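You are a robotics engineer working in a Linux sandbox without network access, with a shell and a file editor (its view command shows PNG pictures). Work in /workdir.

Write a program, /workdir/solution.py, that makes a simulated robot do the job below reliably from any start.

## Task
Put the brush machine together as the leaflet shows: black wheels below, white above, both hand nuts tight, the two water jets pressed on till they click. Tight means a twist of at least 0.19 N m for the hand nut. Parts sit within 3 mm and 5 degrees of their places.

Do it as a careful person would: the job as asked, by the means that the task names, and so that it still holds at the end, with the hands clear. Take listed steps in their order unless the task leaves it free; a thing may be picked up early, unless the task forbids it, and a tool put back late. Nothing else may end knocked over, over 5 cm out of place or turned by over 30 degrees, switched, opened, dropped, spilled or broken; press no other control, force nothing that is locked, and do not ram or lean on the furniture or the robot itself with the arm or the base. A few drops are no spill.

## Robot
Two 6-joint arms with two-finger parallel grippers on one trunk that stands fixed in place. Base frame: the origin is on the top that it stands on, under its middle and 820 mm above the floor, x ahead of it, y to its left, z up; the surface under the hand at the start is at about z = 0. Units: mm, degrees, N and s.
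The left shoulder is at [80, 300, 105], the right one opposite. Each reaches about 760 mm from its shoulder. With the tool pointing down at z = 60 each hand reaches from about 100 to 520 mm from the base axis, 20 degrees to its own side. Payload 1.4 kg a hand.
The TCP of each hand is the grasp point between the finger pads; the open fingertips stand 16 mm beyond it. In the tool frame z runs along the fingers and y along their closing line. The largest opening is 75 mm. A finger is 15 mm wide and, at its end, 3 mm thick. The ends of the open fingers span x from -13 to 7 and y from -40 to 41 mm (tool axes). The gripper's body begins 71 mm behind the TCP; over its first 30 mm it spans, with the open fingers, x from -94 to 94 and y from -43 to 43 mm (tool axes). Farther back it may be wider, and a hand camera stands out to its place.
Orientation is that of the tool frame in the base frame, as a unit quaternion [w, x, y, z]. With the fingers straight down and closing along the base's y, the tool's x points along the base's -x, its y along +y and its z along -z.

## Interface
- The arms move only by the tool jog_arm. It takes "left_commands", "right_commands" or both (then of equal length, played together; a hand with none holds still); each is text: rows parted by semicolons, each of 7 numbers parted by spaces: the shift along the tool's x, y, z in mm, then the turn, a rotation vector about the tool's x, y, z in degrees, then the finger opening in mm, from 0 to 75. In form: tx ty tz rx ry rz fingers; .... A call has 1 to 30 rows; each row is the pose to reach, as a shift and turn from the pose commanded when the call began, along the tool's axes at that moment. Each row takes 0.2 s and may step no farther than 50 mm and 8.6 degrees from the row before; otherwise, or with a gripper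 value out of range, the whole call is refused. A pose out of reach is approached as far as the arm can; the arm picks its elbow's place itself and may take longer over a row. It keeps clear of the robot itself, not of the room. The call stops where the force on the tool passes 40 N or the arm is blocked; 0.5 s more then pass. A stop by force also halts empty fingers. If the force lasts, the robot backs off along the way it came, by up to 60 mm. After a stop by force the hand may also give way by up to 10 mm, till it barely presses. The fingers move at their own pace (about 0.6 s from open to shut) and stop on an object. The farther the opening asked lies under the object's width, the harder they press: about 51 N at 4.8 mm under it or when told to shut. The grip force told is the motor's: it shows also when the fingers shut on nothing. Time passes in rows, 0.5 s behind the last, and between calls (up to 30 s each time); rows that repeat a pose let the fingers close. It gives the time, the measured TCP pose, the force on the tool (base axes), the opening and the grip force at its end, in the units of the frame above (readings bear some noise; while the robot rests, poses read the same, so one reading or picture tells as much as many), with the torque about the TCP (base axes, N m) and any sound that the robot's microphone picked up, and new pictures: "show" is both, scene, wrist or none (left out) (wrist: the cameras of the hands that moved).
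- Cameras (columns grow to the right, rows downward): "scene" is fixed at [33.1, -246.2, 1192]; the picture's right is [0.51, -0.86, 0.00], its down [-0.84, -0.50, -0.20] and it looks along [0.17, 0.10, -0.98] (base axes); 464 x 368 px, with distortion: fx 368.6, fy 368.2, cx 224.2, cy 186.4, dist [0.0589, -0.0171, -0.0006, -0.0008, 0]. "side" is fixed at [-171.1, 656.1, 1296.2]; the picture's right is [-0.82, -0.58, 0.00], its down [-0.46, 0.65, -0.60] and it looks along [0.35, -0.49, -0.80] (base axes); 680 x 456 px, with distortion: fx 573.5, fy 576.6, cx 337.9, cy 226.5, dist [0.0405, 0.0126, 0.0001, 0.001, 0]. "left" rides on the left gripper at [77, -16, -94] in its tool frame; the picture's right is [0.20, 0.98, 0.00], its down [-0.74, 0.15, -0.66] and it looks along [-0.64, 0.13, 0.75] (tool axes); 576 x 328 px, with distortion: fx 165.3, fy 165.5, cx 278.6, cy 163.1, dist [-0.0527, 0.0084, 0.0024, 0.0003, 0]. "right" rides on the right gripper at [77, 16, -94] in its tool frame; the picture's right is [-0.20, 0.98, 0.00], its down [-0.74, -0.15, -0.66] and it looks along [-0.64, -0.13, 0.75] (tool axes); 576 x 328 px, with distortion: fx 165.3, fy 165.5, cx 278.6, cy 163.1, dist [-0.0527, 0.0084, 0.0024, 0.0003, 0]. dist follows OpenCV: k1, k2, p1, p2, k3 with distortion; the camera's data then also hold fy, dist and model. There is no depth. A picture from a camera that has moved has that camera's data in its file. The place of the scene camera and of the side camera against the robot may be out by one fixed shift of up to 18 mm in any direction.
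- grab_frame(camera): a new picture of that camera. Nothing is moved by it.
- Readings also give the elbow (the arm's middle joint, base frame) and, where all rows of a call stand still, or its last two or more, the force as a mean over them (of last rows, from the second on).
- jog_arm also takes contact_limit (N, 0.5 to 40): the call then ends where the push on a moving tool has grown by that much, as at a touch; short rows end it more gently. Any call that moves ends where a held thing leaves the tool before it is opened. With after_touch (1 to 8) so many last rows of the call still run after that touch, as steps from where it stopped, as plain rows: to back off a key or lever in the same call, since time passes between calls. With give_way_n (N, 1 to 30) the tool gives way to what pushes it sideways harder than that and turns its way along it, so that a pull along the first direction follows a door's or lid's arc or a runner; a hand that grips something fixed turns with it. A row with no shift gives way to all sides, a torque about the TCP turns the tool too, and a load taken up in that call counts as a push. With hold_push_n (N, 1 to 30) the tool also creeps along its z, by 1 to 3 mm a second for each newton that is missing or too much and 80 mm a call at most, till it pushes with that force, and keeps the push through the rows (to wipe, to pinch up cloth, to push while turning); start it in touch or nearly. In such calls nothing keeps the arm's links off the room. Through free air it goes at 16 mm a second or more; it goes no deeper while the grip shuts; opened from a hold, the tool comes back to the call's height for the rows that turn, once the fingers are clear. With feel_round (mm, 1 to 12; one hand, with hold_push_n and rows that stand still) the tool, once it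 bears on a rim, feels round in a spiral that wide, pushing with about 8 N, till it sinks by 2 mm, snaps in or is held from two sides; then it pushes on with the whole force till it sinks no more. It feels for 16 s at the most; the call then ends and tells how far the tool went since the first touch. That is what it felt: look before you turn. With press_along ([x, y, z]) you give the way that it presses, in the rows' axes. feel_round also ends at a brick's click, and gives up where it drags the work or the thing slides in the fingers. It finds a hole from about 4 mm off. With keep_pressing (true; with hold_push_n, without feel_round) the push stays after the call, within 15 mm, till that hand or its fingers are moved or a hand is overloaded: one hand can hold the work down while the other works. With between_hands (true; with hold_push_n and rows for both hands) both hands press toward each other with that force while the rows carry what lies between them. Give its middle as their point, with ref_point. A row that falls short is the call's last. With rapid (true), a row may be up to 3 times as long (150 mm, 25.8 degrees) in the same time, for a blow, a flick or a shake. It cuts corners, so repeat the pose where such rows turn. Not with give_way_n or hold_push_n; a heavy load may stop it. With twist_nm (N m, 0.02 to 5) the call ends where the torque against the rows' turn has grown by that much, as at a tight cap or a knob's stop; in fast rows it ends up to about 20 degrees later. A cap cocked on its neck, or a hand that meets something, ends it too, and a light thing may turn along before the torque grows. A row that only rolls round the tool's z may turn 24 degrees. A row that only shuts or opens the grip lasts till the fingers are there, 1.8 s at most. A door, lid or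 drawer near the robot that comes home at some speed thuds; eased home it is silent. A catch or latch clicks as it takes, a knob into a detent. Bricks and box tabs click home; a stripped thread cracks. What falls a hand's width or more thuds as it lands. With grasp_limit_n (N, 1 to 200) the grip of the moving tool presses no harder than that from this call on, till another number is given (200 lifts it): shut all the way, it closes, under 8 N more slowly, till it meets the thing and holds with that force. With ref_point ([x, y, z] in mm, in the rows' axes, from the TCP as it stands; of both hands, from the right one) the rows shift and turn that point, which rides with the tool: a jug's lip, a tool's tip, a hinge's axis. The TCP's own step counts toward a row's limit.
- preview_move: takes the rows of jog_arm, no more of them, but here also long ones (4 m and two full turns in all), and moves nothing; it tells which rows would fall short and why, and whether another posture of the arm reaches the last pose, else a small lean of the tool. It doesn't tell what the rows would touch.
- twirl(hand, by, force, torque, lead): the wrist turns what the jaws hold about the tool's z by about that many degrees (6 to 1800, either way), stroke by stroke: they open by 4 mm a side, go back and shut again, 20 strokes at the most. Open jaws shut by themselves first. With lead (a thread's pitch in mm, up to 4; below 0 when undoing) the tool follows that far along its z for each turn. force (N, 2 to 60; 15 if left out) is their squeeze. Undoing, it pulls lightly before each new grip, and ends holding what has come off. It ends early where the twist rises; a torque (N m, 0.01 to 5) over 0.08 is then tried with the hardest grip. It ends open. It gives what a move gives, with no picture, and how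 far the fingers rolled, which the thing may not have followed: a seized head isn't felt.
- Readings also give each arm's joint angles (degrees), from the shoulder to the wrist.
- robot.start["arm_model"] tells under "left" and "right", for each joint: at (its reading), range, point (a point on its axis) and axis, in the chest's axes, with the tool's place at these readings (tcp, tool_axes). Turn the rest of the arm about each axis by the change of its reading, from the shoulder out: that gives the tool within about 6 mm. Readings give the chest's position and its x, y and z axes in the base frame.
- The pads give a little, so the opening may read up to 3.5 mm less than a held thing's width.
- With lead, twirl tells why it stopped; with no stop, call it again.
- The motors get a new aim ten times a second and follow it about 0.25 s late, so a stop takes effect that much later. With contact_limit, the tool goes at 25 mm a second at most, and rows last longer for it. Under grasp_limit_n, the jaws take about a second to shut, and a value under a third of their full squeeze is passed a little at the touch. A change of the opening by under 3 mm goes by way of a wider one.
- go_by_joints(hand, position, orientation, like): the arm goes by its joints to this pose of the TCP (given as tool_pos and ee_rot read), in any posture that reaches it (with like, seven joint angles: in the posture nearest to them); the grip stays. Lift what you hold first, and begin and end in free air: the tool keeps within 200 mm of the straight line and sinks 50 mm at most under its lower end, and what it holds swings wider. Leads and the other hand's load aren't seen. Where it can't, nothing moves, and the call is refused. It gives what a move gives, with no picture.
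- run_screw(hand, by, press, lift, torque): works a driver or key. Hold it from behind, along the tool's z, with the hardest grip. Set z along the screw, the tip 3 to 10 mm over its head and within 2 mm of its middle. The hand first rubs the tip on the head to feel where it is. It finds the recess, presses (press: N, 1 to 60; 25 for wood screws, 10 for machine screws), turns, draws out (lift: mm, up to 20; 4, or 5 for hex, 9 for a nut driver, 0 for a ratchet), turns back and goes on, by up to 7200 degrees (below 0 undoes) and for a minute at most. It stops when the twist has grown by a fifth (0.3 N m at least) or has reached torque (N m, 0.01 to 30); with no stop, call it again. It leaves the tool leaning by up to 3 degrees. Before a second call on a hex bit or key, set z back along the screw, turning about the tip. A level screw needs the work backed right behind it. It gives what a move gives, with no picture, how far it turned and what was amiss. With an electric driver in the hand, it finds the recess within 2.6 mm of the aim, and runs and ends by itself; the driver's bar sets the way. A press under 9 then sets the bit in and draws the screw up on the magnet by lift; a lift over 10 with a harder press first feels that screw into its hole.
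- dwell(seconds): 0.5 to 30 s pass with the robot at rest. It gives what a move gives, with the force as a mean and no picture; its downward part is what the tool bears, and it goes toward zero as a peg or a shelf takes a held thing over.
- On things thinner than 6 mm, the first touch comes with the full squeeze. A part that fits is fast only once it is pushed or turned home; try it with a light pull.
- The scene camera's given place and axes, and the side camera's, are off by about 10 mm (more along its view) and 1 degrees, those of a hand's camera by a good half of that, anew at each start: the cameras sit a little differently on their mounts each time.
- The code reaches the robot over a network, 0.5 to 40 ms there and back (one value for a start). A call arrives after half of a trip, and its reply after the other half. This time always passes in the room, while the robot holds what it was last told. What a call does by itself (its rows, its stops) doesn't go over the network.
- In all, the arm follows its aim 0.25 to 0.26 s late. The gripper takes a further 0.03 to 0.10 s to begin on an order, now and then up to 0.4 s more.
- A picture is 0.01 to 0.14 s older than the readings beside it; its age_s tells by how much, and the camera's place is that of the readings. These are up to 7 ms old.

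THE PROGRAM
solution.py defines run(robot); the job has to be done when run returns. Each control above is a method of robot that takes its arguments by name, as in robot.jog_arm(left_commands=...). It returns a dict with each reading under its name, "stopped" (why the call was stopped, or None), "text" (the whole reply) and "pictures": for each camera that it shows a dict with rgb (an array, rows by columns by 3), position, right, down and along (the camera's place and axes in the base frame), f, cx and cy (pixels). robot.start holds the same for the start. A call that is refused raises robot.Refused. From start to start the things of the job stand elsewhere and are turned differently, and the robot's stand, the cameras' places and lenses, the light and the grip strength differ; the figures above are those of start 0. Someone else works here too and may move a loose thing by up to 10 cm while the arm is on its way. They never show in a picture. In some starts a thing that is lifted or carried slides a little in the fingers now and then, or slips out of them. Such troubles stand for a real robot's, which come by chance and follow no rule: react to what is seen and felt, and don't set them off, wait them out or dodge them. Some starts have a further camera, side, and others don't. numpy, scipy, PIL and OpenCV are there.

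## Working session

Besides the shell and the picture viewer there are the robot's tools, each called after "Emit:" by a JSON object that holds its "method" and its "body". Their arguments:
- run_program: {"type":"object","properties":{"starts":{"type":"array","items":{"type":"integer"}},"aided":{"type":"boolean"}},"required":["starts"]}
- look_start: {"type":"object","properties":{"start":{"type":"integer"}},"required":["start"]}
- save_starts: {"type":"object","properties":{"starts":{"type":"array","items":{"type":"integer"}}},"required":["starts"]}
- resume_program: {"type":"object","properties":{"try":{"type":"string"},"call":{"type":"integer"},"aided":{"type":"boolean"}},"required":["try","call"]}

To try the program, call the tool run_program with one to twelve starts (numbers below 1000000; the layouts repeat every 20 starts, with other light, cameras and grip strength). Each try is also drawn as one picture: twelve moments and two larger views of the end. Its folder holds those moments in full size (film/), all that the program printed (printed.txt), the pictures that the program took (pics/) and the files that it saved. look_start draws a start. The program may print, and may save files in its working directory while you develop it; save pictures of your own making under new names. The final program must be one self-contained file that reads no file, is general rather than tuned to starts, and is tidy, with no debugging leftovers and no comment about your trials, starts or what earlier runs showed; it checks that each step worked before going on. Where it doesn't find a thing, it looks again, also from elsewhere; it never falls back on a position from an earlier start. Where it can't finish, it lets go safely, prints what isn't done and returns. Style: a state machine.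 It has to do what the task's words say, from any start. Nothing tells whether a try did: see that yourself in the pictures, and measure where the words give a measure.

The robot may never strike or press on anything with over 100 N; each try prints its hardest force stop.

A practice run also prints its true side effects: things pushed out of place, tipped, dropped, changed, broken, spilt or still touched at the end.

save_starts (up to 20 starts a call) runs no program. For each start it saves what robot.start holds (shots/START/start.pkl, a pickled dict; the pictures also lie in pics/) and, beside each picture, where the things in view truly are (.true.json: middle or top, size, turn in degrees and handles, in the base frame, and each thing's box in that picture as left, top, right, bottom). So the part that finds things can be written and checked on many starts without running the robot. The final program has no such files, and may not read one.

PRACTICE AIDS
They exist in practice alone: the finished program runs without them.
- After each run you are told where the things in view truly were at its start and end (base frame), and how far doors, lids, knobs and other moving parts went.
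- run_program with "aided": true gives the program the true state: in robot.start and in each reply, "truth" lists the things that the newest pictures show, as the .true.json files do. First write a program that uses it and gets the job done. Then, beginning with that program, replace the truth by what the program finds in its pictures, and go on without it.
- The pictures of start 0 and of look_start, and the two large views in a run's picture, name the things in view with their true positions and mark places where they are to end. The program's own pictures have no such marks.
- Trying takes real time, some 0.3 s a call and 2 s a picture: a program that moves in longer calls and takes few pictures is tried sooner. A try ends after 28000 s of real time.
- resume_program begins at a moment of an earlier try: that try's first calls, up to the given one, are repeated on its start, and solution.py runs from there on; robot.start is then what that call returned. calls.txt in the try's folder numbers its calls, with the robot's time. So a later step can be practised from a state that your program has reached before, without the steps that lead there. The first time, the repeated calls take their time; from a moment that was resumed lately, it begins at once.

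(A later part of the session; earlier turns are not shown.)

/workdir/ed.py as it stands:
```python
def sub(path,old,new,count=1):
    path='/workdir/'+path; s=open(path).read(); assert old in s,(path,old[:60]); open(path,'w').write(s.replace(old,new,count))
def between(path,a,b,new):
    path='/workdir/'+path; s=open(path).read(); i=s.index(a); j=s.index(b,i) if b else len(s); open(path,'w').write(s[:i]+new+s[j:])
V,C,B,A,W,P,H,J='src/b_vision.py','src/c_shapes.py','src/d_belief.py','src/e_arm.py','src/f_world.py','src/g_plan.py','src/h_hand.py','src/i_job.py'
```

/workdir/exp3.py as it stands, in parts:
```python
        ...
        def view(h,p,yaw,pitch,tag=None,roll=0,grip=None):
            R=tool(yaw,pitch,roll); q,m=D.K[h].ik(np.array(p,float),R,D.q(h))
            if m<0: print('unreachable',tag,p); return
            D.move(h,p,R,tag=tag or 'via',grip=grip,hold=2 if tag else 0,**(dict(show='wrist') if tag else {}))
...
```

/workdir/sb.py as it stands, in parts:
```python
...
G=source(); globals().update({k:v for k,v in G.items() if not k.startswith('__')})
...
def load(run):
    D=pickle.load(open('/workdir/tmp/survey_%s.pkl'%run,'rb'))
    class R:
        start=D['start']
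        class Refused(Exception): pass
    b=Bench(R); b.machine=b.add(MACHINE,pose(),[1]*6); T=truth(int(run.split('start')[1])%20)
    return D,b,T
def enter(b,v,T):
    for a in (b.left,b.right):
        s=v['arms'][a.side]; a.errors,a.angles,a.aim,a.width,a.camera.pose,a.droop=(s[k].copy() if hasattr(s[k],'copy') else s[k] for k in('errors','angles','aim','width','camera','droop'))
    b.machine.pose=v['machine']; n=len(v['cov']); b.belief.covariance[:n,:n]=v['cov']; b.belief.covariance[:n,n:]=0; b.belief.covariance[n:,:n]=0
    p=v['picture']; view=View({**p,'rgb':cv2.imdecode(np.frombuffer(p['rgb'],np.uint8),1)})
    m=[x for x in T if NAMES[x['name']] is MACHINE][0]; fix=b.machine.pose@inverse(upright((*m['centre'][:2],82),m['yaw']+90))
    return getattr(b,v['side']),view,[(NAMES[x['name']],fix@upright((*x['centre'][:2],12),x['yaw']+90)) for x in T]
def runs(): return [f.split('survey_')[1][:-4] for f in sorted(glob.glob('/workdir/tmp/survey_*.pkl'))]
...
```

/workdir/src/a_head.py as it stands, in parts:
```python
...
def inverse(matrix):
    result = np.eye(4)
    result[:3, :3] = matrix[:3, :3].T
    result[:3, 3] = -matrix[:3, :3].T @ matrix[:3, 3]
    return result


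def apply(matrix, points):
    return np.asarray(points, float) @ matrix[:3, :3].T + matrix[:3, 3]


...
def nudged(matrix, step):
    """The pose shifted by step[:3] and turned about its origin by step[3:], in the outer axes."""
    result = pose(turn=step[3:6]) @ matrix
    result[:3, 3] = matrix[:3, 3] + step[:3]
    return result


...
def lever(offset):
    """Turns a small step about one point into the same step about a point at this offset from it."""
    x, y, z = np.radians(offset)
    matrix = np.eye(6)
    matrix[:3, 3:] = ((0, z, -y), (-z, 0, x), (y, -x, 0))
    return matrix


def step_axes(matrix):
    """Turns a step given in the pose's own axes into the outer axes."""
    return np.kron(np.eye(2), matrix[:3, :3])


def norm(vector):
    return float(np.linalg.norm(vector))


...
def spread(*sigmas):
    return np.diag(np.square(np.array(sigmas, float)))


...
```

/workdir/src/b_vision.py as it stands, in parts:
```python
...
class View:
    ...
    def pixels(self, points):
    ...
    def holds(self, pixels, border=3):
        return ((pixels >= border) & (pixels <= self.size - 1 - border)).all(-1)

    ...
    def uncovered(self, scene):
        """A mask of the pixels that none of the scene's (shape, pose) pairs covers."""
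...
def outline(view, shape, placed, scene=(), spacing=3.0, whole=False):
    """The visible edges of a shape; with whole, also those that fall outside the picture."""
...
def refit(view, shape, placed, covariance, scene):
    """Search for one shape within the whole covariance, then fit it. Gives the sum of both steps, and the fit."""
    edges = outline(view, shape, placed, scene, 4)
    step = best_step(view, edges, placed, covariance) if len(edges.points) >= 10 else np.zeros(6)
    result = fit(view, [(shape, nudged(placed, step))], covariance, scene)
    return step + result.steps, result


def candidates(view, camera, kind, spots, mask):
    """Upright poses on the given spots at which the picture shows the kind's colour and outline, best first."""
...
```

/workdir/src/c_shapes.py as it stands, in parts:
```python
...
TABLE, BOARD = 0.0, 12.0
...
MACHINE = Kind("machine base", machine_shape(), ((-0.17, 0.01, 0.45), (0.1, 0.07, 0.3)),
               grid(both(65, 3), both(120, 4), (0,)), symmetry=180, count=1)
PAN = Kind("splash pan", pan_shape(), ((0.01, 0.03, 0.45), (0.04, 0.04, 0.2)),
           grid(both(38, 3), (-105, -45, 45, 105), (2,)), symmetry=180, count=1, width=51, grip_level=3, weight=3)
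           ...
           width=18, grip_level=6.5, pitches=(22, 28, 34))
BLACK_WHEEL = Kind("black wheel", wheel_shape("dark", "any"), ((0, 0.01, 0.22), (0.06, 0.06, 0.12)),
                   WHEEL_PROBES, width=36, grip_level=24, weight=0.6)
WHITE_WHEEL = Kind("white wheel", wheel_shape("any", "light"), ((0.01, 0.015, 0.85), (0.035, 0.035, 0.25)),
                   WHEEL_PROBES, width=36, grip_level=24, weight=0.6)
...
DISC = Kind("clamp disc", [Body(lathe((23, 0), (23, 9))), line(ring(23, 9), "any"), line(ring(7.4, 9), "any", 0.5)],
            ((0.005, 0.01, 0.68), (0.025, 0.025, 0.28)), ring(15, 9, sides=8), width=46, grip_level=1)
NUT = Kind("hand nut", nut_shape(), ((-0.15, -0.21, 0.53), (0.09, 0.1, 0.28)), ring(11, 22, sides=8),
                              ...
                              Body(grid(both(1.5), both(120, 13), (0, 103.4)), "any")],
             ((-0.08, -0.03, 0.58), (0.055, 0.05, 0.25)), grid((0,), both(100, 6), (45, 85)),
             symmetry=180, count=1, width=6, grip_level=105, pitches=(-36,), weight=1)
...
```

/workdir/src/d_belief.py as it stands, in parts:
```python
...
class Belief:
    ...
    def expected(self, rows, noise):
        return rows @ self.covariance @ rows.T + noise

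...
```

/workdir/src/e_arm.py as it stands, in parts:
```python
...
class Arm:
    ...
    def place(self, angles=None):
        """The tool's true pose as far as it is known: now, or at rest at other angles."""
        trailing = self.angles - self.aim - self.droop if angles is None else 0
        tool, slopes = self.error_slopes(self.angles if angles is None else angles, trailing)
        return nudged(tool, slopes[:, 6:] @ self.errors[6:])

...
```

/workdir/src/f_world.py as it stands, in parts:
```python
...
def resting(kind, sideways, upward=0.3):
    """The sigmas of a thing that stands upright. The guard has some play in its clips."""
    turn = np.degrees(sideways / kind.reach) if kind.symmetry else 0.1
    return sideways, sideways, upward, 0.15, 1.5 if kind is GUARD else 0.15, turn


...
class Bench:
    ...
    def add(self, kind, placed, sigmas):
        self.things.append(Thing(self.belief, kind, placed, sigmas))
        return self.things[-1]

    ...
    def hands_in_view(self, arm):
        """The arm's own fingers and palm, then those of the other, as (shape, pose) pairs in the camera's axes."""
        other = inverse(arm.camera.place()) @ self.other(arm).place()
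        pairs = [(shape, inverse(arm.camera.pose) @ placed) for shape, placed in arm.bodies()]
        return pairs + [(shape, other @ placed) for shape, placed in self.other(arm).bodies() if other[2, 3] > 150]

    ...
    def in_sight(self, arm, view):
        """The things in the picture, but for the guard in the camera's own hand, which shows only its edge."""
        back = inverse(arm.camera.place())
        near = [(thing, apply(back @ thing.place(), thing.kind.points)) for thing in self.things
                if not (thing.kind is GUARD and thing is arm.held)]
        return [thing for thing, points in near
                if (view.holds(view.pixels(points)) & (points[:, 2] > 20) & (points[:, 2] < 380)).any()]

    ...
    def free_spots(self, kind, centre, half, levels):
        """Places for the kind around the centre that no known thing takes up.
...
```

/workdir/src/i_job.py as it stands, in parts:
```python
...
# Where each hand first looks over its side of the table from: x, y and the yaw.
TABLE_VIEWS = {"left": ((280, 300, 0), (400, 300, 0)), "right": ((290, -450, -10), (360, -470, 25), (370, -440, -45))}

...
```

```bash
cd /workdir; export OMP_NUM_THREADS=1; cat > pan4.py <<'E'
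from sb import *
def show(run,kind,vs,top=6):
    D,b,T=load(run); s=''
    for number in vs:
        b.things=b.things[:1]; v=D['views'][number]; arm,view,true=enter(b,v,T); x,y,_=(TABLE_VIEWS['left']+TABLE_VIEWS['right'])[number]
        for k,p in true:
            if k is not kind and k is not MACHINE: b.add(k,p,[1]*6)
        camera,hands=arm.camera.place(),b.hands_in_view(arm); back=inverse(camera)
        scene=hands+[(t.kind.shape,back@t.place()) for t in b.in_sight(arm,view)]
        spots=b.free_spots(kind,(x+50,y),260,(BOARD,)); seen=apply(back,spots)
        spots=spots[(seen[:,2]>30)&(seen[:,2]<max(300,2.5*kind.reach))&view.holds(view.pixels(seen),-20)]
        s+=' | v%d'%number; t0=time.process_time()
        for placed in itertools.islice(candidates(view,camera,kind,spots,view.uncovered(hands)),top):
            rows=lever(placed[:3,3]-camera[:3,3])@arm.camera.rows()
            doubt=step_axes(back)@b.belief.expected(rows,spread(*resting(kind,3,2)))@step_axes(back).T
            step,result=refit(view,kind.shape,back@placed,doubt,scene); whole=outline(view,kind.shape,back@placed,whole=True).weight.sum()
            support=result.support[0]*min(1,result.counts[0]/whole/.65); f=camera@nudged(back@placed,step)
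            d=min(norm(p[:2,3]-f[:2,3]) for k,p in true if k is kind)
            s+=' %s%.2f'%('*' if d<16 else '',support)
        s+=' (%.1fs)'%(time.process_time()-t0)
    print(run,s,flush=True)
kind=G[sys.argv[3]]
for r in runs()[int(sys.argv[1])::int(sys.argv[2])]: show(r,kind,eval(sys.argv[4]))
E
(timeout 550 python3 pan4.py 0 1 PAN '(0,1)' > tmp/s0.txt 2>&1 &); timeout 550 python3 pan4.py 0 1 DISC '(2,3,4)' > tmp/s1.txt 2>&1; while pgrep -f pan4.py >/dev/null; do sleep 2; done; cat tmp/s0.txt tmp/s1.txt
```

```text
010_start20  | v0 0.28 0.27 0.23 0.29 0.29 0.19 (0.7s) | v1 *0.76 *0.53 0.44 0.40 0.36 0.42 (1.0s)
010_start21  | v0 0.28 0.36 0.22 0.25 0.33 0.30 (0.7s) | v1 *0.77 0.42 0.33 0.37 0.40 0.36 (0.9s)
010_start22  | v0 0.42 0.30 0.19 0.32 0.32 0.25 (0.6s) | v1 *0.81 0.41 0.35 *0.34 0.41 0.39 (0.8s)
010_start23  | v0 0.25 0.27 0.35 0.34 0.27 0.30 (0.6s) | v1 *0.79 *0.50 *0.37 0.28 0.33 0.26 (0.9s)
010_start24  | v0 *0.54 0.31 0.35 0.29 0.27 0.30 (0.7s) | v1 *0.71 *0.65 *0.37 0.42 0.21 0.30 (0.9s)
010_start25  | v0 0.38 0.30 0.29 0.12 0.31 0.36 (0.6s) | v1 *0.66 0.36 0.33 0.41 0.31 0.24 (0.8s)
010_start28  | v0 0.38 0.34 0.33 0.26 0.32 0.32 (0.6s) | v1 *0.75 *0.69 0.34 *0.30 0.36 0.29 (0.7s)
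010_start29  | v0 *0.54 *0.47 0.28 0.30 0.31 0.33 (0.6s) | v1 *0.61 *0.50 *0.34 0.28 0.33 0.41 (0.8s)
010_start30  | v0 0.30 0.32 0.28 0.31 0.25 0.28 (0.5s) | v1 *0.68 0.48 *0.49 0.48 0.39 0.30 (0.8s)
010_start34  | v0 *0.54 0.36 0.36 0.29 0.35 0.36 (0.6s) | v1 *0.68 *0.53 0.36 0.40 0.27 *0.26 (0.8s)
010_start41  | v0 0.31 0.34 0.29 0.29 0.25 0.21 (0.6s) | v1 *0.77 *0.68 *0.49 0.31 0.35 0.33 (0.7s)
011_start40  | v0 0.29 0.39 0.30 0.28 0.22 0.26 (0.6s) | v1 *0.75 *0.55 0.38 0.35 0.31 0.38 (0.8s)
011_start42  | v0 0.40 0.30 0.32 0.38 0.30 0.33 (0.7s) | v1 *0.84 *0.53 0.43 0.37 0.38 0.29 (0.9s)
011_start43  | v0 *0.79 0.40 0.38 0.34 0.35 0.25 (0.7s) | v1 *0.78 *0.41 *0.37 0.29 0.36 0.35 (0.9s)
011_start44  | v0 *0.55 0.39 0.33 *0.56 0.39 0.31 (0.6s) | v1 *0.81 *0.75 *0.38 0.31 0.31 0.29 (0.8s)
011_start45  | v0 0.36 0.27 0.26 0.21 0.36 0.22 (0.6s) | v1 *0.74 *0.52 0.33 0.30 0.26 0.35 (0.8s)
011_start48  | v0 0.30 0.33 0.33 0.26 0.34 0.29 (0.6s) | v1 *0.83 0.40 0.40 *0.45 0.40 0.28 (0.8s)
011_start49  | v0 *0.64 *0.61 0.44 0.29 0.40 0.37 (0.6s) | v1 *0.81 *0.56 *0.41 0.28 0.38 0.24 (0.9s)
011_start50  | v0 0.25 0.32 0.26 0.31 0.26 0.33 (0.7s) | v1 *0.57 *0.33 0.38 0.29 0.24 0.36 (0.8s)
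011_start54  | v0 *0.46 0.29 *0.37 0.34 0.30 0.32 (0.7s) | v1 *0.81 *0.51 0.43 *0.38 0.32 *0.27 (0.9s)
011_start61  | v0 0.32 0.35 0.29 0.22 0.32 0.27 (0.6s) | v1 *0.65 *0.32 0.30 0.32 0.33 0.40 (1.0s)
011_start62  | v0 *0.60 0.34 0.29 0.27 0.29 0.24 (0.8s) | v1 *0.76 0.40 0.32 0.27 0.31 *0.39 (1.0s)
012_start60  | v0 0.30 0.33 0.31 0.29 0.29 0.23 (0.7s) | v1 *0.76 *0.43 0.38 0.32 0.34 0.32 (1.0s)
012_start63  | v0 *0.62 0.30 0.31 *0.23 0.25 0.30 (0.8s) | v1 *0.85 *0.48 0.36 0.29 0.27 0.20 (0.9s)
012_start64  | v0 *0.50 0.33 0.22 0.31 0.30 0.19 (0.8s) | v1 *0.80 *0.52 0.21 0.24 0.29 0.30 (1.0s)
012_start65  | v0 0.38 0.26 0.31 0.30 0.25 0.32 (0.7s) | v1 *0.82 0.35 0.41 *0.38 0.22 0.34 (0.9s)
012_start68  | v0 0.29 0.37 0.29 0.29 0.29 0.31 (0.7s) | v1 *0.86 0.41 0.34 *0.41 0.44 0.40 (0.8s)
012_start69  | v0 0.30 0.27 0.33 0.34 0.30 0.30 (0.7s) | v1 *0.85 *0.58 0.31 0.44 0.43 0.32 (1.0s)
012_start70  | v0 0.29 0.31 0.22 0.34 0.28 0.20 (0.6s) | v1 *0.64 *0.50 0.37 0.31 0.27 0.32 (0.8s)
012_start74  | v0 0.36 0.33 0.29 0.32 0.36 0.24 (0.7s) | v1 *0.90 *0.37 *0.35 0.25 0.27 0.39 (1.0s)
012_start81  | v0 0.36 0.35 0.21 0.21 0.29 0.16 (0.7s) | v1 *0.80 *0.33 0.33 0.37 0.43 0.33 (1.0s)
012_start82  | v0 0.25 0.34 0.35 0.29 0.31 0.26 (0.7s) | v1 *0.82 *0.71 0.36 *0.55 0.38 0.33 (0.9s)
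012_start94  | v0 0.34 0.32 0.32 0.35 0.31 0.42 (0.7s) | v1 *0.83 *0.60 0.52 0.40 *0.45 *0.47 (0.9s)
014_start0  | v0 0.32 0.34 0.21 0.26 0.27 0.21 (0.7s) | v1 0.34 0.32 0.32 0.30 0.29 0.31 (0.9s)
014_start11  | v0 0.27 0.35 0.31 0.28 0.22 0.19 (0.7s) | v1 *0.78 0.37 *0.66 0.49 0.39 0.33 (0.9s)
014_start13  | v0 *0.72 0.30 *0.69 0.40 0.34 0.32 (0.7s) | v1 *0.91 0.37 *0.48 0.44 *0.90 0.37 (0.9s)
014_start15  | v0 *0.48 0.25 0.37 0.31 0.31 0.29 (0.7s) | v1 *0.84 0.45 *0.82 *0.36 0.48 0.32 (0.9s)
014_start3  | v0 *0.61 *0.33 0.26 0.38 0.35 0.34 (0.8s) | v1 *0.75 0.39 0.30 *0.37 0.33 0.23 (1.0s)
010_start20  | v2 *0.71 *0.87 0.34 0.28 0.45 0.36 (0.3s) | v3 *0.80 *0.91 *0.59 0.34 0.17 *0.86 (0.2s) | v4 *1.00 *0.48 0.30 0.45 0.51 0.32 (0.3s)
010_start21  | v2 *0.78 *0.84 0.30 *0.79 *0.76 0.15 (0.3s) | v3 *0.60 *0.67 *0.39 *0.54 *0.56 *0.54 (0.3s) | v4 *0.98 0.29 0.31 *0.98 0.45 0.24 (0.3s)
010_start22  | v2 *0.90 *0.91 0.27 0.18 *0.90 0.28 (0.3s) | v3 *0.58 *0.82 0.28 0.28 0.39 *0.87 (0.3s) | v4 *0.90 *0.92 0.38 0.40 0.29 0.39 (0.3s)
010_start23  | v2 *0.95 0.48 0.34 0.22 0.14 (0.2s) | v3 *0.79 0.17 0.26 (0.2s) | v4 *0.98 *0.55 0.22 0.23 0.32 0.27 (0.2s)
010_start24  | v2 *0.93 *0.87 0.20 *0.77 *0.95 0.21 (0.2s) | v3 *0.78 *0.86 *0.56 (0.2s) | v4 *0.97 *0.47 0.36 0.25 0.43 *0.35 (0.2s)
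010_start25  | v2 *0.84 *0.93 *0.84 *0.39 *0.84 (0.2s) | v3 *0.87 *0.78 (0.1s) | v4 *0.92 0.40 *0.52 0.31 0.32 0.33 (0.2s)
010_start28  | v2 *0.99 *0.94 0.32 0.27 0.24 0.21 (0.3s) | v3 *0.96 *0.85 0.35 0.39 *0.87 0.12 (0.2s) | v4 *0.95 *0.68 0.38 0.40 0.29 *0.92 (0.3s)
010_start29  | v2 *0.59 *0.69 0.27 0.23 0.09 0.32 (0.3s) | v3 *0.82 *0.76 *0.80 *0.62 *0.59 *0.81 (0.2s) | v4 *1.00 *0.44 0.38 0.42 0.41 0.45 (0.3s)
010_start30  | v2 *0.79 *0.76 0.44 0.26 0.32 0.27 (0.3s) | v3 *0.73 *0.74 *0.58 *0.74 *0.78 *0.53 (0.2s) | v4 *1.00 *0.53 0.38 0.31 0.26 0.49 (0.3s)
010_start34  | v2 *0.85 *0.62 0.30 0.22 0.32 0.32 (0.3s) | v3 *0.74 *0.76 0.28 0.21 *0.71 0.15 (0.3s) | v4 0.30 0.13 0.23 *0.99 0.31 0.35 (0.3s)
010_start41  | v2 *0.93 *0.87 0.30 0.19 0.41 0.30 (0.3s) | v3 *0.82 *0.86 0.42 0.34 *0.81 *0.78 (0.2s) | v4 *0.98 0.32 *0.30 0.48 0.45 0.25 (0.2s)
011_start40  | v2 *0.81 *0.79 0.36 0.18 0.42 0.24 (0.2s) | v3 *0.65 *0.77 *0.70 *0.33 *0.83 *0.27 (0.2s) | v4 *0.99 *0.46 0.33 0.44 0.41 0.44 (0.2s)
011_start42  | v2 *0.80 *0.77 0.33 0.21 0.45 0.24 (0.2s) | v3 *0.75 *0.77 0.40 0.37 *0.69 *0.27 (0.2s) | v4 *1.00 *0.51 0.38 0.43 0.27 0.41 (0.2s)
011_start43  | v2 *0.95 *0.87 0.41 0.52 0.20 0.33 (0.2s) | v3 *0.90 *0.89 0.34 (0.2s) | v4 *0.98 0.39 0.38 0.44 0.41 0.42 (0.2s)
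011_start44  | v2 *0.91 *0.76 0.18 *0.95 *0.90 *0.77 (0.2s) | v3 *0.54 *0.77 *0.85 *0.27 (0.2s) | v4 *0.96 *0.57 0.41 *0.96 0.38 0.29 (0.2s)
011_start45  | v2 *0.90 *0.75 0.31 0.26 0.14 0.26 (0.3s) | v3 *0.71 *0.79 *0.76 *0.80 *0.28 *0.59 (0.2s) | v4 *1.00 *0.67 0.38 0.43 0.32 0.44 (0.3s)
011_start48  | v2 *0.63 *0.67 0.33 0.20 0.33 0.23 (0.3s) | v3 *0.51 *0.60 0.37 *0.61 *0.52 *0.62 (0.2s) | v4 *0.98 *0.52 0.33 0.36 0.40 0.26 (0.3s)
011_start49  | v2 *0.88 *0.87 0.25 0.32 0.21 *0.88 (0.3s) | v3 *0.83 *0.73 *0.65 *0.80 *0.61 *0.67 (0.2s) | v4 *1.00 *0.35 0.35 0.44 0.24 0.47 (0.2s)
011_start50  | v2 *0.91 *0.59 0.31 0.34 0.44 0.22 (0.3s) | v3 *0.73 *0.73 0.36 0.33 *0.71 *0.60 (0.2s) | v4 *0.99 *0.40 0.38 0.37 0.49 0.39 (0.3s)
011_start54  | v2 *0.57 *0.69 0.35 0.24 0.22 0.44 (0.3s) | v3 *0.54 *0.80 *0.75 0.43 0.28 *0.58 (0.2s) | v4 *1.00 *0.68 0.37 0.39 0.41 0.14 (0.3s)
011_start61  | v2 *0.92 *0.62 0.32 0.26 0.32 0.20 (0.2s) | v3 *0.91 0.40 *0.99 0.14 0.18 0.20 (0.3s) | v4 *0.99 *0.72 0.35 0.30 0.43 0.31 (0.3s)
011_start62  | v2 *0.91 *0.90 0.28 0.21 0.28 0.27 (0.3s) | v3 *0.82 *0.87 0.36 0.24 *0.58 *0.82 (0.3s) | v4 *1.00 *0.63 0.35 0.24 0.31 0.42 (0.3s)
012_start60  | v2 *0.80 *0.65 0.35 0.25 0.33 0.26 (0.3s) | v3 *0.68 *0.67 0.35 0.27 *0.65 0.10 (0.3s) | v4 *0.55 *0.99 0.36 0.37 0.12 0.29 (0.3s)
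012_start63  | v2 *0.89 *0.90 0.28 0.28 *0.88 0.44 (0.3s) | v3 *0.87 *0.75 0.38 *0.51 *0.84 *0.56 (0.2s) | v4 *0.98 *0.42 0.31 0.40 0.34 0.29 (0.3s)
012_start64  | v2 *0.82 *0.58 0.35 0.21 0.31 0.20 (0.3s) | v3 *0.73 *0.61 0.18 0.11 *0.67 0.23 (0.2s) | v4 *0.94 *0.45 0.36 0.34 0.25 0.46 (0.3s)
012_start65  | v2 *0.82 *0.80 0.30 0.23 *0.73 0.22 (0.2s) | v3 *0.79 *0.63 *0.60 *0.43 *0.63 *0.39 (0.2s) | v4 *0.98 *0.40 0.35 0.31 *0.98 0.38 (0.3s)
012_start68  | v2 *0.87 *0.88 0.33 0.26 0.46 0.35 (0.3s) | v3 *0.82 *0.79 0.14 *0.58 0.19 *0.89 (0.2s) | v4 *0.98 0.30 *0.37 0.30 0.41 0.53 (0.3s)
012_start69  | v2 *0.85 *0.88 0.32 0.23 0.37 0.31 (0.3s) | v3 *0.79 *0.63 0.46 0.12 0.23 0.10 (0.3s) | v4 *0.98 *0.45 0.31 0.43 0.19 0.33 (0.3s)
012_start70  | v2 *0.96 *0.89 0.28 0.40 0.22 0.51 (0.3s) | v3 *0.86 *0.90 *0.94 (0.2s) | v4 *1.00 *0.56 0.31 0.39 *0.26 0.41 (0.3s)
012_start74  | v2 *0.76 *0.92 0.38 0.31 0.33 0.18 (0.3s) | v3 *0.74 *0.70 *0.56 *0.57 *0.36 *0.69 (0.2s) | v4 *1.00 0.39 *0.37 0.36 0.40 0.32 (0.3s)
012_start81  | v2 *0.81 *0.74 0.27 0.24 0.23 *0.55 (0.3s) | v3 *0.67 *0.76 *0.60 *0.19 *0.80 0.14 (0.2s) | v4 *0.90 *0.97 0.32 0.36 0.16 0.39 (0.3s)
012_start82  | v2 *0.75 *0.84 0.29 0.28 0.30 0.42 (0.3s) | v3 *0.78 *0.88 0.34 0.19 0.21 0.23 (0.3s) | v4 *0.99 *0.53 0.40 0.30 0.19 0.39 (0.3s)
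012_start94  | v2 *0.92 *0.98 0.46 0.40 *0.93 0.28 (0.3s) | v3 *0.94 *0.82 *0.60 0.38 0.34 *0.79 (0.2s) | v4 *1.00 *0.55 0.38 0.28 0.44 0.47 (0.3s)
014_start0  | v2 *0.89 *0.63 0.34 0.24 0.29 0.24 (0.3s) | v3 *0.77 *0.56 0.47 0.21 0.13 0.12 (0.3s) | v4 *0.93 *0.54 0.35 0.22 0.30 0.28 (0.3s)
014_start11  | v2 *0.91 *0.61 0.32 0.32 0.44 0.25 (0.3s) | v3 *0.95 *0.91 *0.94 *0.91 0.36 0.10 (0.2s) | v4 *1.00 *0.47 0.40 0.45 0.36 *0.34 (0.3s)
014_start13  | v2 *0.62 *0.89 0.34 0.32 0.25 0.39 (0.3s) | v3 *0.65 *0.97 0.40 0.28 *0.98 *0.96 (0.3s) | v4 *0.66 *0.98 0.36 0.35 0.24 0.25 (0.3s)
014_start15  | v2 *0.77 *0.68 0.29 0.30 0.45 0.23 (0.3s) | v3 *0.87 *0.88 0.12 (0.2s) | v4 *0.98 *0.36 0.40 0.34 0.36 *0.98 (0.3s)
Traceback (most recent call last):
  File "/workdir/pan4.py", line 23, in <module>
    for r in runs()[int(sys.argv[1])::int(sys.argv[2])]: show(r,kind,eval(sys.argv[4]))
                                                         ~~~~^^^^^^^^^^^^^^^^^^^^^^^^^^
  File "/workdir/pan4.py", line 5, in show
    b.things=b.things[:1]; v=D['views'][number]; arm,view,true=enter(b,v,T); x,y,_=(TABLE_VIEWS['left']+TABLE_VIEWS['right'])[number]
                             ~~~~~~~~~~^^^^^^^^
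IndexError: list index out of range
```

```bash
cd /workdir; export OMP_NUM_THREADS=1; cat > e10.py <<'E'
from ed import *
sub(C,'((0.01, 0.03, 0.45), (0.04, 0.04, 0.2))','((0.005, 0.028, 0.5), (0.045, 0.04, 0.27))')
sub(C,'((0, 0.01, 0.22), (0.06, 0.06, 0.12))','((0, 0.01, 0.22), (0.06, 0.06, 0.14))')
sub(C,'((0.01, 0.015, 0.85), (0.035, 0.035, 0.25))','((0.01, 0.02, 0.86), (0.035, 0.035, 0.28))')
sub(C,'((0.005, 0.01, 0.68), (0.025, 0.025, 0.28))','((0.006, 0.016, 0.65), (0.028, 0.032, 0.35))')
sub(C,'((-0.08, -0.03, 0.58), (0.055, 0.05, 0.25))','((-0.07, -0.02, 0.6), (0.055, 0.05, 0.25))')
sub(V,'[:3000]','[:8000]')
sub(J,'''TABLE_VIEWS = {"left": ((280, 300, 0), (400, 300, 0)), "right": ((290, -450, -10), (360, -470, 25), (370, -440, -45))}''',
'''TABLE_VIEWS = {"left": ((280, 300, 0), (400, 300, 0), (450, 330, 0)),
               "right": ((290, -450, -10), (360, -470, 25), (370, -440, -45))}''')
E
python3 e10.py; sed -i "s/TABLE_VIEWS\['left'\]+/TABLE_VIEWS['left'][:2]+/" sb.py pan4.py
timeout 200 python3 pan2.py | awk '{print $1,$2,$4}' | tr '\n' ';'; echo; (timeout 450 python3 sb.py 0 2 > tmp/s0.txt 2>&1 &); timeout 450 python3 sb.py 1 2 > tmp/s1.txt 2>&1; while pgrep -f sb.py >/dev/null; do sleep 2; done; sort tmp/s0.txt tmp/s1.txt | sed 's/sole:2 jet:0,0 black:0,0 spacer:0,0//; s/nut:2,2//'
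```

```text
010_start20 39824 [119];010_start21 39773 [173];010_start22 37335 [75];010_start23 47321 [1696];010_start24 44997 [1149];010_start25 39272 [121];010_start28 32098 [199];010_start29 44444 [1508];010_start30 36639 [267];010_start34 41684 [126];010_start41 37578 [551];011_start40 35378 [61];011_start42 43385 [671];011_start43 46054 [414];011_start44 43209 [2082];011_start45 38443 [377];011_start48 34832 [1071];011_start49 45679 [742];011_start50 34573 [880];011_start54 46320 [453];011_start61 41999 [1208];011_start62 41173 [1294];012_start60 36949 [577];012_start63 44881 [895];012_start64 42883 [2128];012_start65 38784 [157];012_start68 35271 [290];012_start69 45366 [1104];012_start70 39087 [236];012_start74 44841 [213];012_start81 40456 [431];012_start82 43063 [363];012_start94 45933 [340];014_start0 36943 [1155];014_start11 36944 [943];014_start13 46272 [529];014_start15 40258 [758];014_start3 48179 [1143];
010_start20 pan:1  white:3,3 disc:2,2  guard:4 9s
010_start21 pan:1  white:2,3 disc:2,2  guard:4 9s
010_start22 pan:1  white:3,3 disc:2,2  guard:4 8s
010_start23 pan:0  white:3,3 disc:2,2  guard:4 7s
010_start24 pan:1  white:2,2 disc:0(FALSE [407. 233.]),2  guard:4 9s
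010_start25 pan:1  white:2,3 disc:2,2  guard:4 9s
010_start28 pan:1  white:3,3 disc:2,2  guard:4 9s
010_start29 pan:1  white:2,3 disc:2,3  guard:4 10s
010_start30 pan:1  white:3,3 disc:2,2  guard:4 9s
010_start34 pan:1  white:2,3 disc:2,2  guard:4 9s
010_start41 pan:1  white:2,3 disc:2,2  guard:4 9s
011_start40 pan:1  white:3,3 disc:2,2  guard:4 9s
011_start42 pan:1  white:3,3 disc:2,2  guard:4 9s
011_start43 pan:0  white:2,3 disc:2,2  guard:4 8s
011_start44 pan:1  white:3,3 disc:2,2  guard:4 8s
011_start45 pan:1  white:3,3 disc:2,2  guard:4 9s
011_start48 pan:1  white:3,3 disc:2,2  guard:4 7s
011_start49 pan:0  white:3,3 disc:2,2  guard:4 7s
011_start50 pan:MISS  white:2,3 disc:2,3  guard:4 13s
011_start54 pan:1  white:3,3 disc:0(FALSE [359. 432.]),2  guard:4 8s
011_start61 pan:1 sole:2 jet:0,0 black:0,0(FALSE [351. 410.]) spacer:0,0 white:3,3 disc:2,2  guard:4 8s
011_start62 pan:0  white:3,3 disc:2,2  guard:4 7s
012_start60 pan:1  white:3,3 disc:2,2  guard:4 8s
012_start63 pan:0  white:2,3 disc:2,2  guard:4 7s
012_start64 pan:0  white:3MISS disc:2,2(FALSE [ 418. -442.])  guard:4 7s
012_start65 pan:1  white:2,3 disc:2,2  guard:4 8s
012_start68 pan:1  white:2,3 disc:2,2  guard:4 9s
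012_start69 pan:0  white:2,3 disc:2,2  guard:4 7s
012_start70 pan:1  white:3,3 disc:2,2  guard:4 8s
012_start74 pan:1  white:2,3 disc:2,2  guard:4 9s
012_start81 pan:1 sole:2 jet:0,0 black:0,0(FALSE [354. 411.]) spacer:0,0 white:3,3 disc:2,2  guard:4 8s
012_start82 pan:1  white:3,3 disc:2,2  guard:4 8s
012_start94 pan:1  white:3,3 disc:0(FALSE [363. 436.]),2  guard:4 8s
014_start0 pan:1  white:2,3 disc:2,2  guard:4 9s
014_start11 pan:1  white:2,3 disc:2,2  guard:4 9s
014_start13 pan:0  white:3,3 disc:2,2  guard:4 7s
014_start15 pan:1  white:2,3 disc:2,2  guard:4 9s
014_start3 pan:0  white:2,3 disc:2,2  guard:3 7s
```

```bash
cd /workdir; ls; cat build.sh; wc -l src/*.py; cat src/c_shapes.py
```

```text
ae.py
armerr.py
armerr2.py
ba0.py
ba_dims.py
bin.py
body.py
body2.py
build.sh
calls.py
colours.py
d1.py
dev.py
devlayer.py
dim1.py
dim2.py
dim3.py
dump_looks.py
e10.py
e5.py
e6.py
e7.py
e8.py
e9.py
ed.py
exp1.py
exp2.py
exp3.py
exp4.py
exp5.py
fake.py
fit_fingers.py
fr1.py
fr2.py
fr3.py
fr4.py
fr5.py
fr6.py
full.py
g1.py
g2.py
g3.py
g4.py
g5.py
held1.py
held2.py
held3.py
held_data.py
held_lib.py
init_cams.py
jets.py
jp.py
jr.py
kin.py
mc.py
models.py
moves.py
mt.py
off.py
offl.py
old
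pan0.py
pan1.py
pan2.py
pan3.py
pan4.py
pd.py
pics
reach.py
reach2.py
replay.py
rt.py
runs
sb.py
sc.py
shots
show_cams.py
sl2.py
slides.py
snap.py
solution.py
sr.py
src
start0
stiff.py
sup.py
sup2.py
t.sh
t1.py
t_vis.py
tmp
tools.py
tr.sh
tub.py
tub2.py
tw.py
#!/bin/bash
cd /workdir
if [ -n "$1" ]; then cat src/*.py devlayer.py $1 > solution.py; else cat src/*.py > solution.py; fi
python3 -c "import ast;ast.parse(open('/workdir/solution.py').read())"
   123 src/a_head.py
   344 src/b_vision.py
   148 src/c_shapes.py
    86 src/d_belief.py
   290 src/e_arm.py
   314 src/f_world.py
   144 src/g_plan.py
   261 src/h_hand.py
   313 src/i_job.py
  2023 total
# ---------------------------------------------------------------------------
# The machine, its parts and the hand. A part's origin is the middle of its underside, the
# machine's the middle of its deck; the machine's x points from its front to its back.
# ---------------------------------------------------------------------------

TABLE, BOARD = 0.0, 12.0
DECK_HEIGHT = 70.0
SHAFT_Y, COLLAR_TOP, THREAD_FOOT, SHAFT_TOP = 75.0, 20.0, 106.0, 131.0
THREAD_PITCH = 1.5
NIPPLE_X, NIPPLE_Y, NIPPLE_FOOT, NIPPLE_TOP = -76.0, 32.0, 8.0, 20.5
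POST_X, POST_TOP = 74.0, 50.0
PAN_FLOOR, FENCE_TOP = 2.5, 12.5


def ring(radius, z, x=0.0, y=0.0, sides=32):
    angles = np.arange(sides) * 2 * np.pi / sides
    return np.c_[x + radius * np.cos(angles), y + radius * np.sin(angles), np.full(sides, float(z))]


def lathe(*profile, **where):
    """Points of a body of revolution through the (radius, z) pairs."""
    return np.vstack([ring(radius, z, **where) for radius, z in profile])


def both(size, points=2):
    return np.linspace(-size, size, points)


def line(points, contrast, weight=1.0):
    """An outline that hides nothing."""
    return Body(points, contrast, weight, solid=False)


def machine_shape():
    bodies = [Body(grid(both(79.8, 8), both(132.7, 12), (-60.2, -7)), "teal", rounding=7)]
    for side in (1, -1):
        shaft, nipple = {"y": side * SHAFT_Y}, {"x": NIPPLE_X, "y": side * NIPPLE_Y}
        bodies += [
            Body(lathe((11.9, 0), (11.9, COLLAR_TOP - 1), (10.9, COLLAR_TOP), **shaft), "any", 0.5),
            Body(lathe((5.8, COLLAR_TOP), (5.8, THREAD_FOOT), **shaft), "any", 0.5),
            Body(lathe((4.4, THREAD_FOOT), (4.4, SHAFT_TOP - 1), (3.4, SHAFT_TOP), **shaft), "any"),
            Body(lathe((8.5, 0), (8.5, NIPPLE_FOOT), sides=6, **nipple), "brass", 1.5),
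            Body(lathe((3.6, NIPPLE_FOOT), (3.6, NIPPLE_TOP - 0.8), (2.8, NIPPLE_TOP), **nipple), "brass", 1.5),
            Body(grid(POST_X + both(7.7), (side * 107.3, side * 124.5), (0, POST_TOP)), "any"),
        ]
    return bodies


def pan_shape():
    bodies = [line(grid(both(54.7), both(121.4, 13), (0, 17)), "any"),
              line(grid(both(52.3), both(119, 13), (17,)), "dark", 0.7),
              line(grid(both(43.3), both(25), (FENCE_TOP,)), "light", 0.7),
              Body(grid(both(54), both(121), (0, PAN_FLOOR - 0.5)))]
    for side in (1, -1):
        bodies += [line(ring(11.5, PAN_FLOOR, y=side * SHAFT_Y), "any", 1.5),
                   Body(grid((side * 41, side * 42.8), both(24.5), (0, FENCE_TOP - 0.5))),
                   Body(grid(both(42.8), (side * 23, side * 24.5), (0, FENCE_TOP - 0.5))),
                   Body(grid((side * 52.7, side * 54.7), both(121.4), (0, 17))),
                   Body(grid(both(54.7), (side * 119.4, side * 121.4), (0, 17)))]
    return bodies


def wheel_shape(brush, hub):
    return [Body(lathe((37.9, 1.7), (37.9, 22.8)), brush, 0.7), Body(lathe((18, 22.8), (18, 33.9))),
            line(ring(18, 34), hub), line(ring(6.3, 34), "dark", 2)]


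def nut_shape():
    bodies = [Body(lathe((17, 8.6), (17, 22.4), sides=12), "blue", 1.5)]
    for x, y, _ in ring(1, 0, sides=6):
        lobe = lathe((6.5, 8.6), (6.5, 22.4), x=13 * x, y=13 * y, sides=16)
        root = lathe((10, 8.6), (10, 22.4), x=4 * x, y=4 * y, sides=16)
        bodies.append(Body(np.vstack([lobe, root]), "blue", 1.5))
    return bodies + [Body(lathe((9, 0), (9, 8.6), sides=12))]


def finger_shape(side):
    """A finger in tool axes, with its pad in the plane y = 0."""
    tip = [(3.6, 0, 15.2), (3.6, 2.3, 15.2), (1.1, 0, 16), (1.1, 1.8, 16), (-8.6, 0, 15.8), (-8.6, 1.8, 15.8)]
    kink = [(3.6, 0.9, -10.4), (3.6, 6.6, -10.4), (-29.3, 0, -10.4), (-19.6, 4, -10.4)]
    root = [(3.6, 4.5, -50), (3.6, 23.1, -50), (-60, 0, -49.2), (-60, 8, -49.2)]
    carriage = [(4, 4, -72), (4, 24, -72), (-80, 0, -72), (-80, 24, -72)]
    pieces = (tip + kink, "dark", 2), (kink + root, "dark", 1), (root + carriage, None, 1)
    return [Body(np.multiply(points, (1, side, 1)), contrast, weight) for points, contrast, weight in pieces]


FINGERS = {side: finger_shape(side) for side in (1, -1)}
FULL_OPENING = 75.0
PALM = [Body(grid((-90, 5), both(45), (-100, -65))), Body(lathe((35, -100), (35, -200), x=-44, sides=12))]
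HEEL, TOE = np.array([6.0, 0, 16]), np.array([-11.0, 0, 16])     # fingertip corners, the heel on the camera's side


class Kind:
    """What a sort of thing looks like, and how it is held.

    colour: hues and tolerances as in View.tint, to be found at the probes.
    symmetry: the turn after which it looks the same, 0 if it is round.
    width, grip_level, pitches: the fingers close across its y, their tips this far above its underside.
    """

    def __init__(self, name, shape, colour, probes, symmetry=0, count=2, width=0, grip_level=0,
                 pitches=(32, 38, 44), weight=0.4):
        self.name, self.shape, self.colour, self.probes = name, shape, colour, probes
        self.symmetry, self.count = symmetry, count
        self.width, self.grip_level, self.pitches, self.weight = width, grip_level, pitches, weight
        self.opening = np.clip(width + 16, 34, FULL_OPENING)
        self.solids = [body for body in shape if body.solid]
        self.points = np.vstack([body.filling(14) for body in self.solids])
        self.height = self.points[:, 2].max()
        self.reach = np.linalg.norm(self.points[:, :2], axis=1).max()
        self.surroundings = ring(1, self.points[:, 2].min(), sides=8) * np.r_[1.5 * self.points[:, :2].max(0) + 10, 1]

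    def aside(self, step):
        """How far sideways a small step takes it, at its ends if it is oblong."""
        return norm(step[:2]) + (self.symmetry == 180) * self.reach * np.radians(abs(wrap(step[5], 180)))


WHEEL_PROBES = np.vstack([ring(13, 34, sides=5), ring(29, 23, sides=8)])
MACHINE = Kind("machine base", machine_shape(), ((-0.17, 0.01, 0.45), (0.1, 0.07, 0.3)),
               grid(both(65, 3), both(120, 4), (0,)), symmetry=180, count=1)
PAN = Kind("splash pan", pan_shape(), ((0.005, 0.028, 0.5), (0.045, 0.04, 0.27)),
           grid(both(38, 3), (-105, -45, 45, 105), (2,)), symmetry=180, count=1, width=51, grip_level=3, weight=3)
SOLE = Kind("sole brush", [Body(grid(both(37.5), both(20.3), (1.5, 18.5)), "yellow", rounding=1.5),
                           Body(grid(both(36.7), both(18.7), (10, 36)), "red", 0.5)],
            ((0.37, 0.05, 0.36), (0.16, 0.07, 0.22)), grid(both(28, 4), both(11), (36,)),
            symmetry=180, count=1, width=44, grip_level=9, pitches=(25, 32, 38))
JET = Kind("water jet", [Body(lathe((8.3, 0), (8.7, 18.7)), "orange", 1.5),
                         Body(lathe((8.7, 18.7), (3.9, 30)), "orange")],
           ((0.28, 0.22, 0.52), (0.12, 0.1, 0.28)), grid((0,), (0,), (6, 11, 16, 21)),
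           width=18, grip_level=6.5, pitches=(22, 28, 34))
BLACK_WHEEL = Kind("black wheel", wheel_shape("dark", "any"), ((0, 0.01, 0.22), (0.06, 0.06, 0.14)),
                   WHEEL_PROBES, width=36, grip_level=24, weight=0.6)
WHITE_WHEEL = Kind("white wheel", wheel_shape("any", "light"), ((0.01, 0.02, 0.86), (0.035, 0.035, 0.28)),
                   WHEEL_PROBES, width=36, grip_level=24, weight=0.6)
SPACER = Kind("spacer ring", [Body(lathe((12.9, 0.7), (12.9, 13.3)), "red", 1.5, 0.7),
                              line(ring(7.8, 14), "dark", 0.5)],
              ((0.39, 0.06, 0.52), (0.17, 0.07, 0.28)), ring(11, 14, sides=8), width=28, grip_level=2)
DISC = Kind("clamp disc", [Body(lathe((23, 0), (23, 9))), line(ring(23, 9), "any"), line(ring(7.4, 9), "any", 0.5)],
            ((0.006, 0.016, 0.65), (0.028, 0.032, 0.35)), ring(15, 9, sides=8), width=46, grip_level=1)
NUT = Kind("hand nut", nut_shape(), ((-0.15, -0.21, 0.53), (0.09, 0.1, 0.28)), ring(11, 22, sides=8),
           symmetry=60, width=35, grip_level=4, pitches=(40, 36, 44))
GUARD = Kind("splash guard", [Body(grid(both(1.5), both(120, 13), (103.4, 115)), "dark"),
                              Body(grid(both(1.5), both(120, 13), (0, 103.4)), "any")],
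             ((-0.07, -0.02, 0.6), (0.055, 0.05, 0.25)), grid((0,), both(100, 6), (45, 85)),
             symmetry=180, count=1, width=6, grip_level=105, pitches=(-36,), weight=1)
PARTS = (PAN, SOLE, JET, BLACK_WHEEL, SPACER, WHITE_WHEEL, DISC, NUT, GUARD)
```

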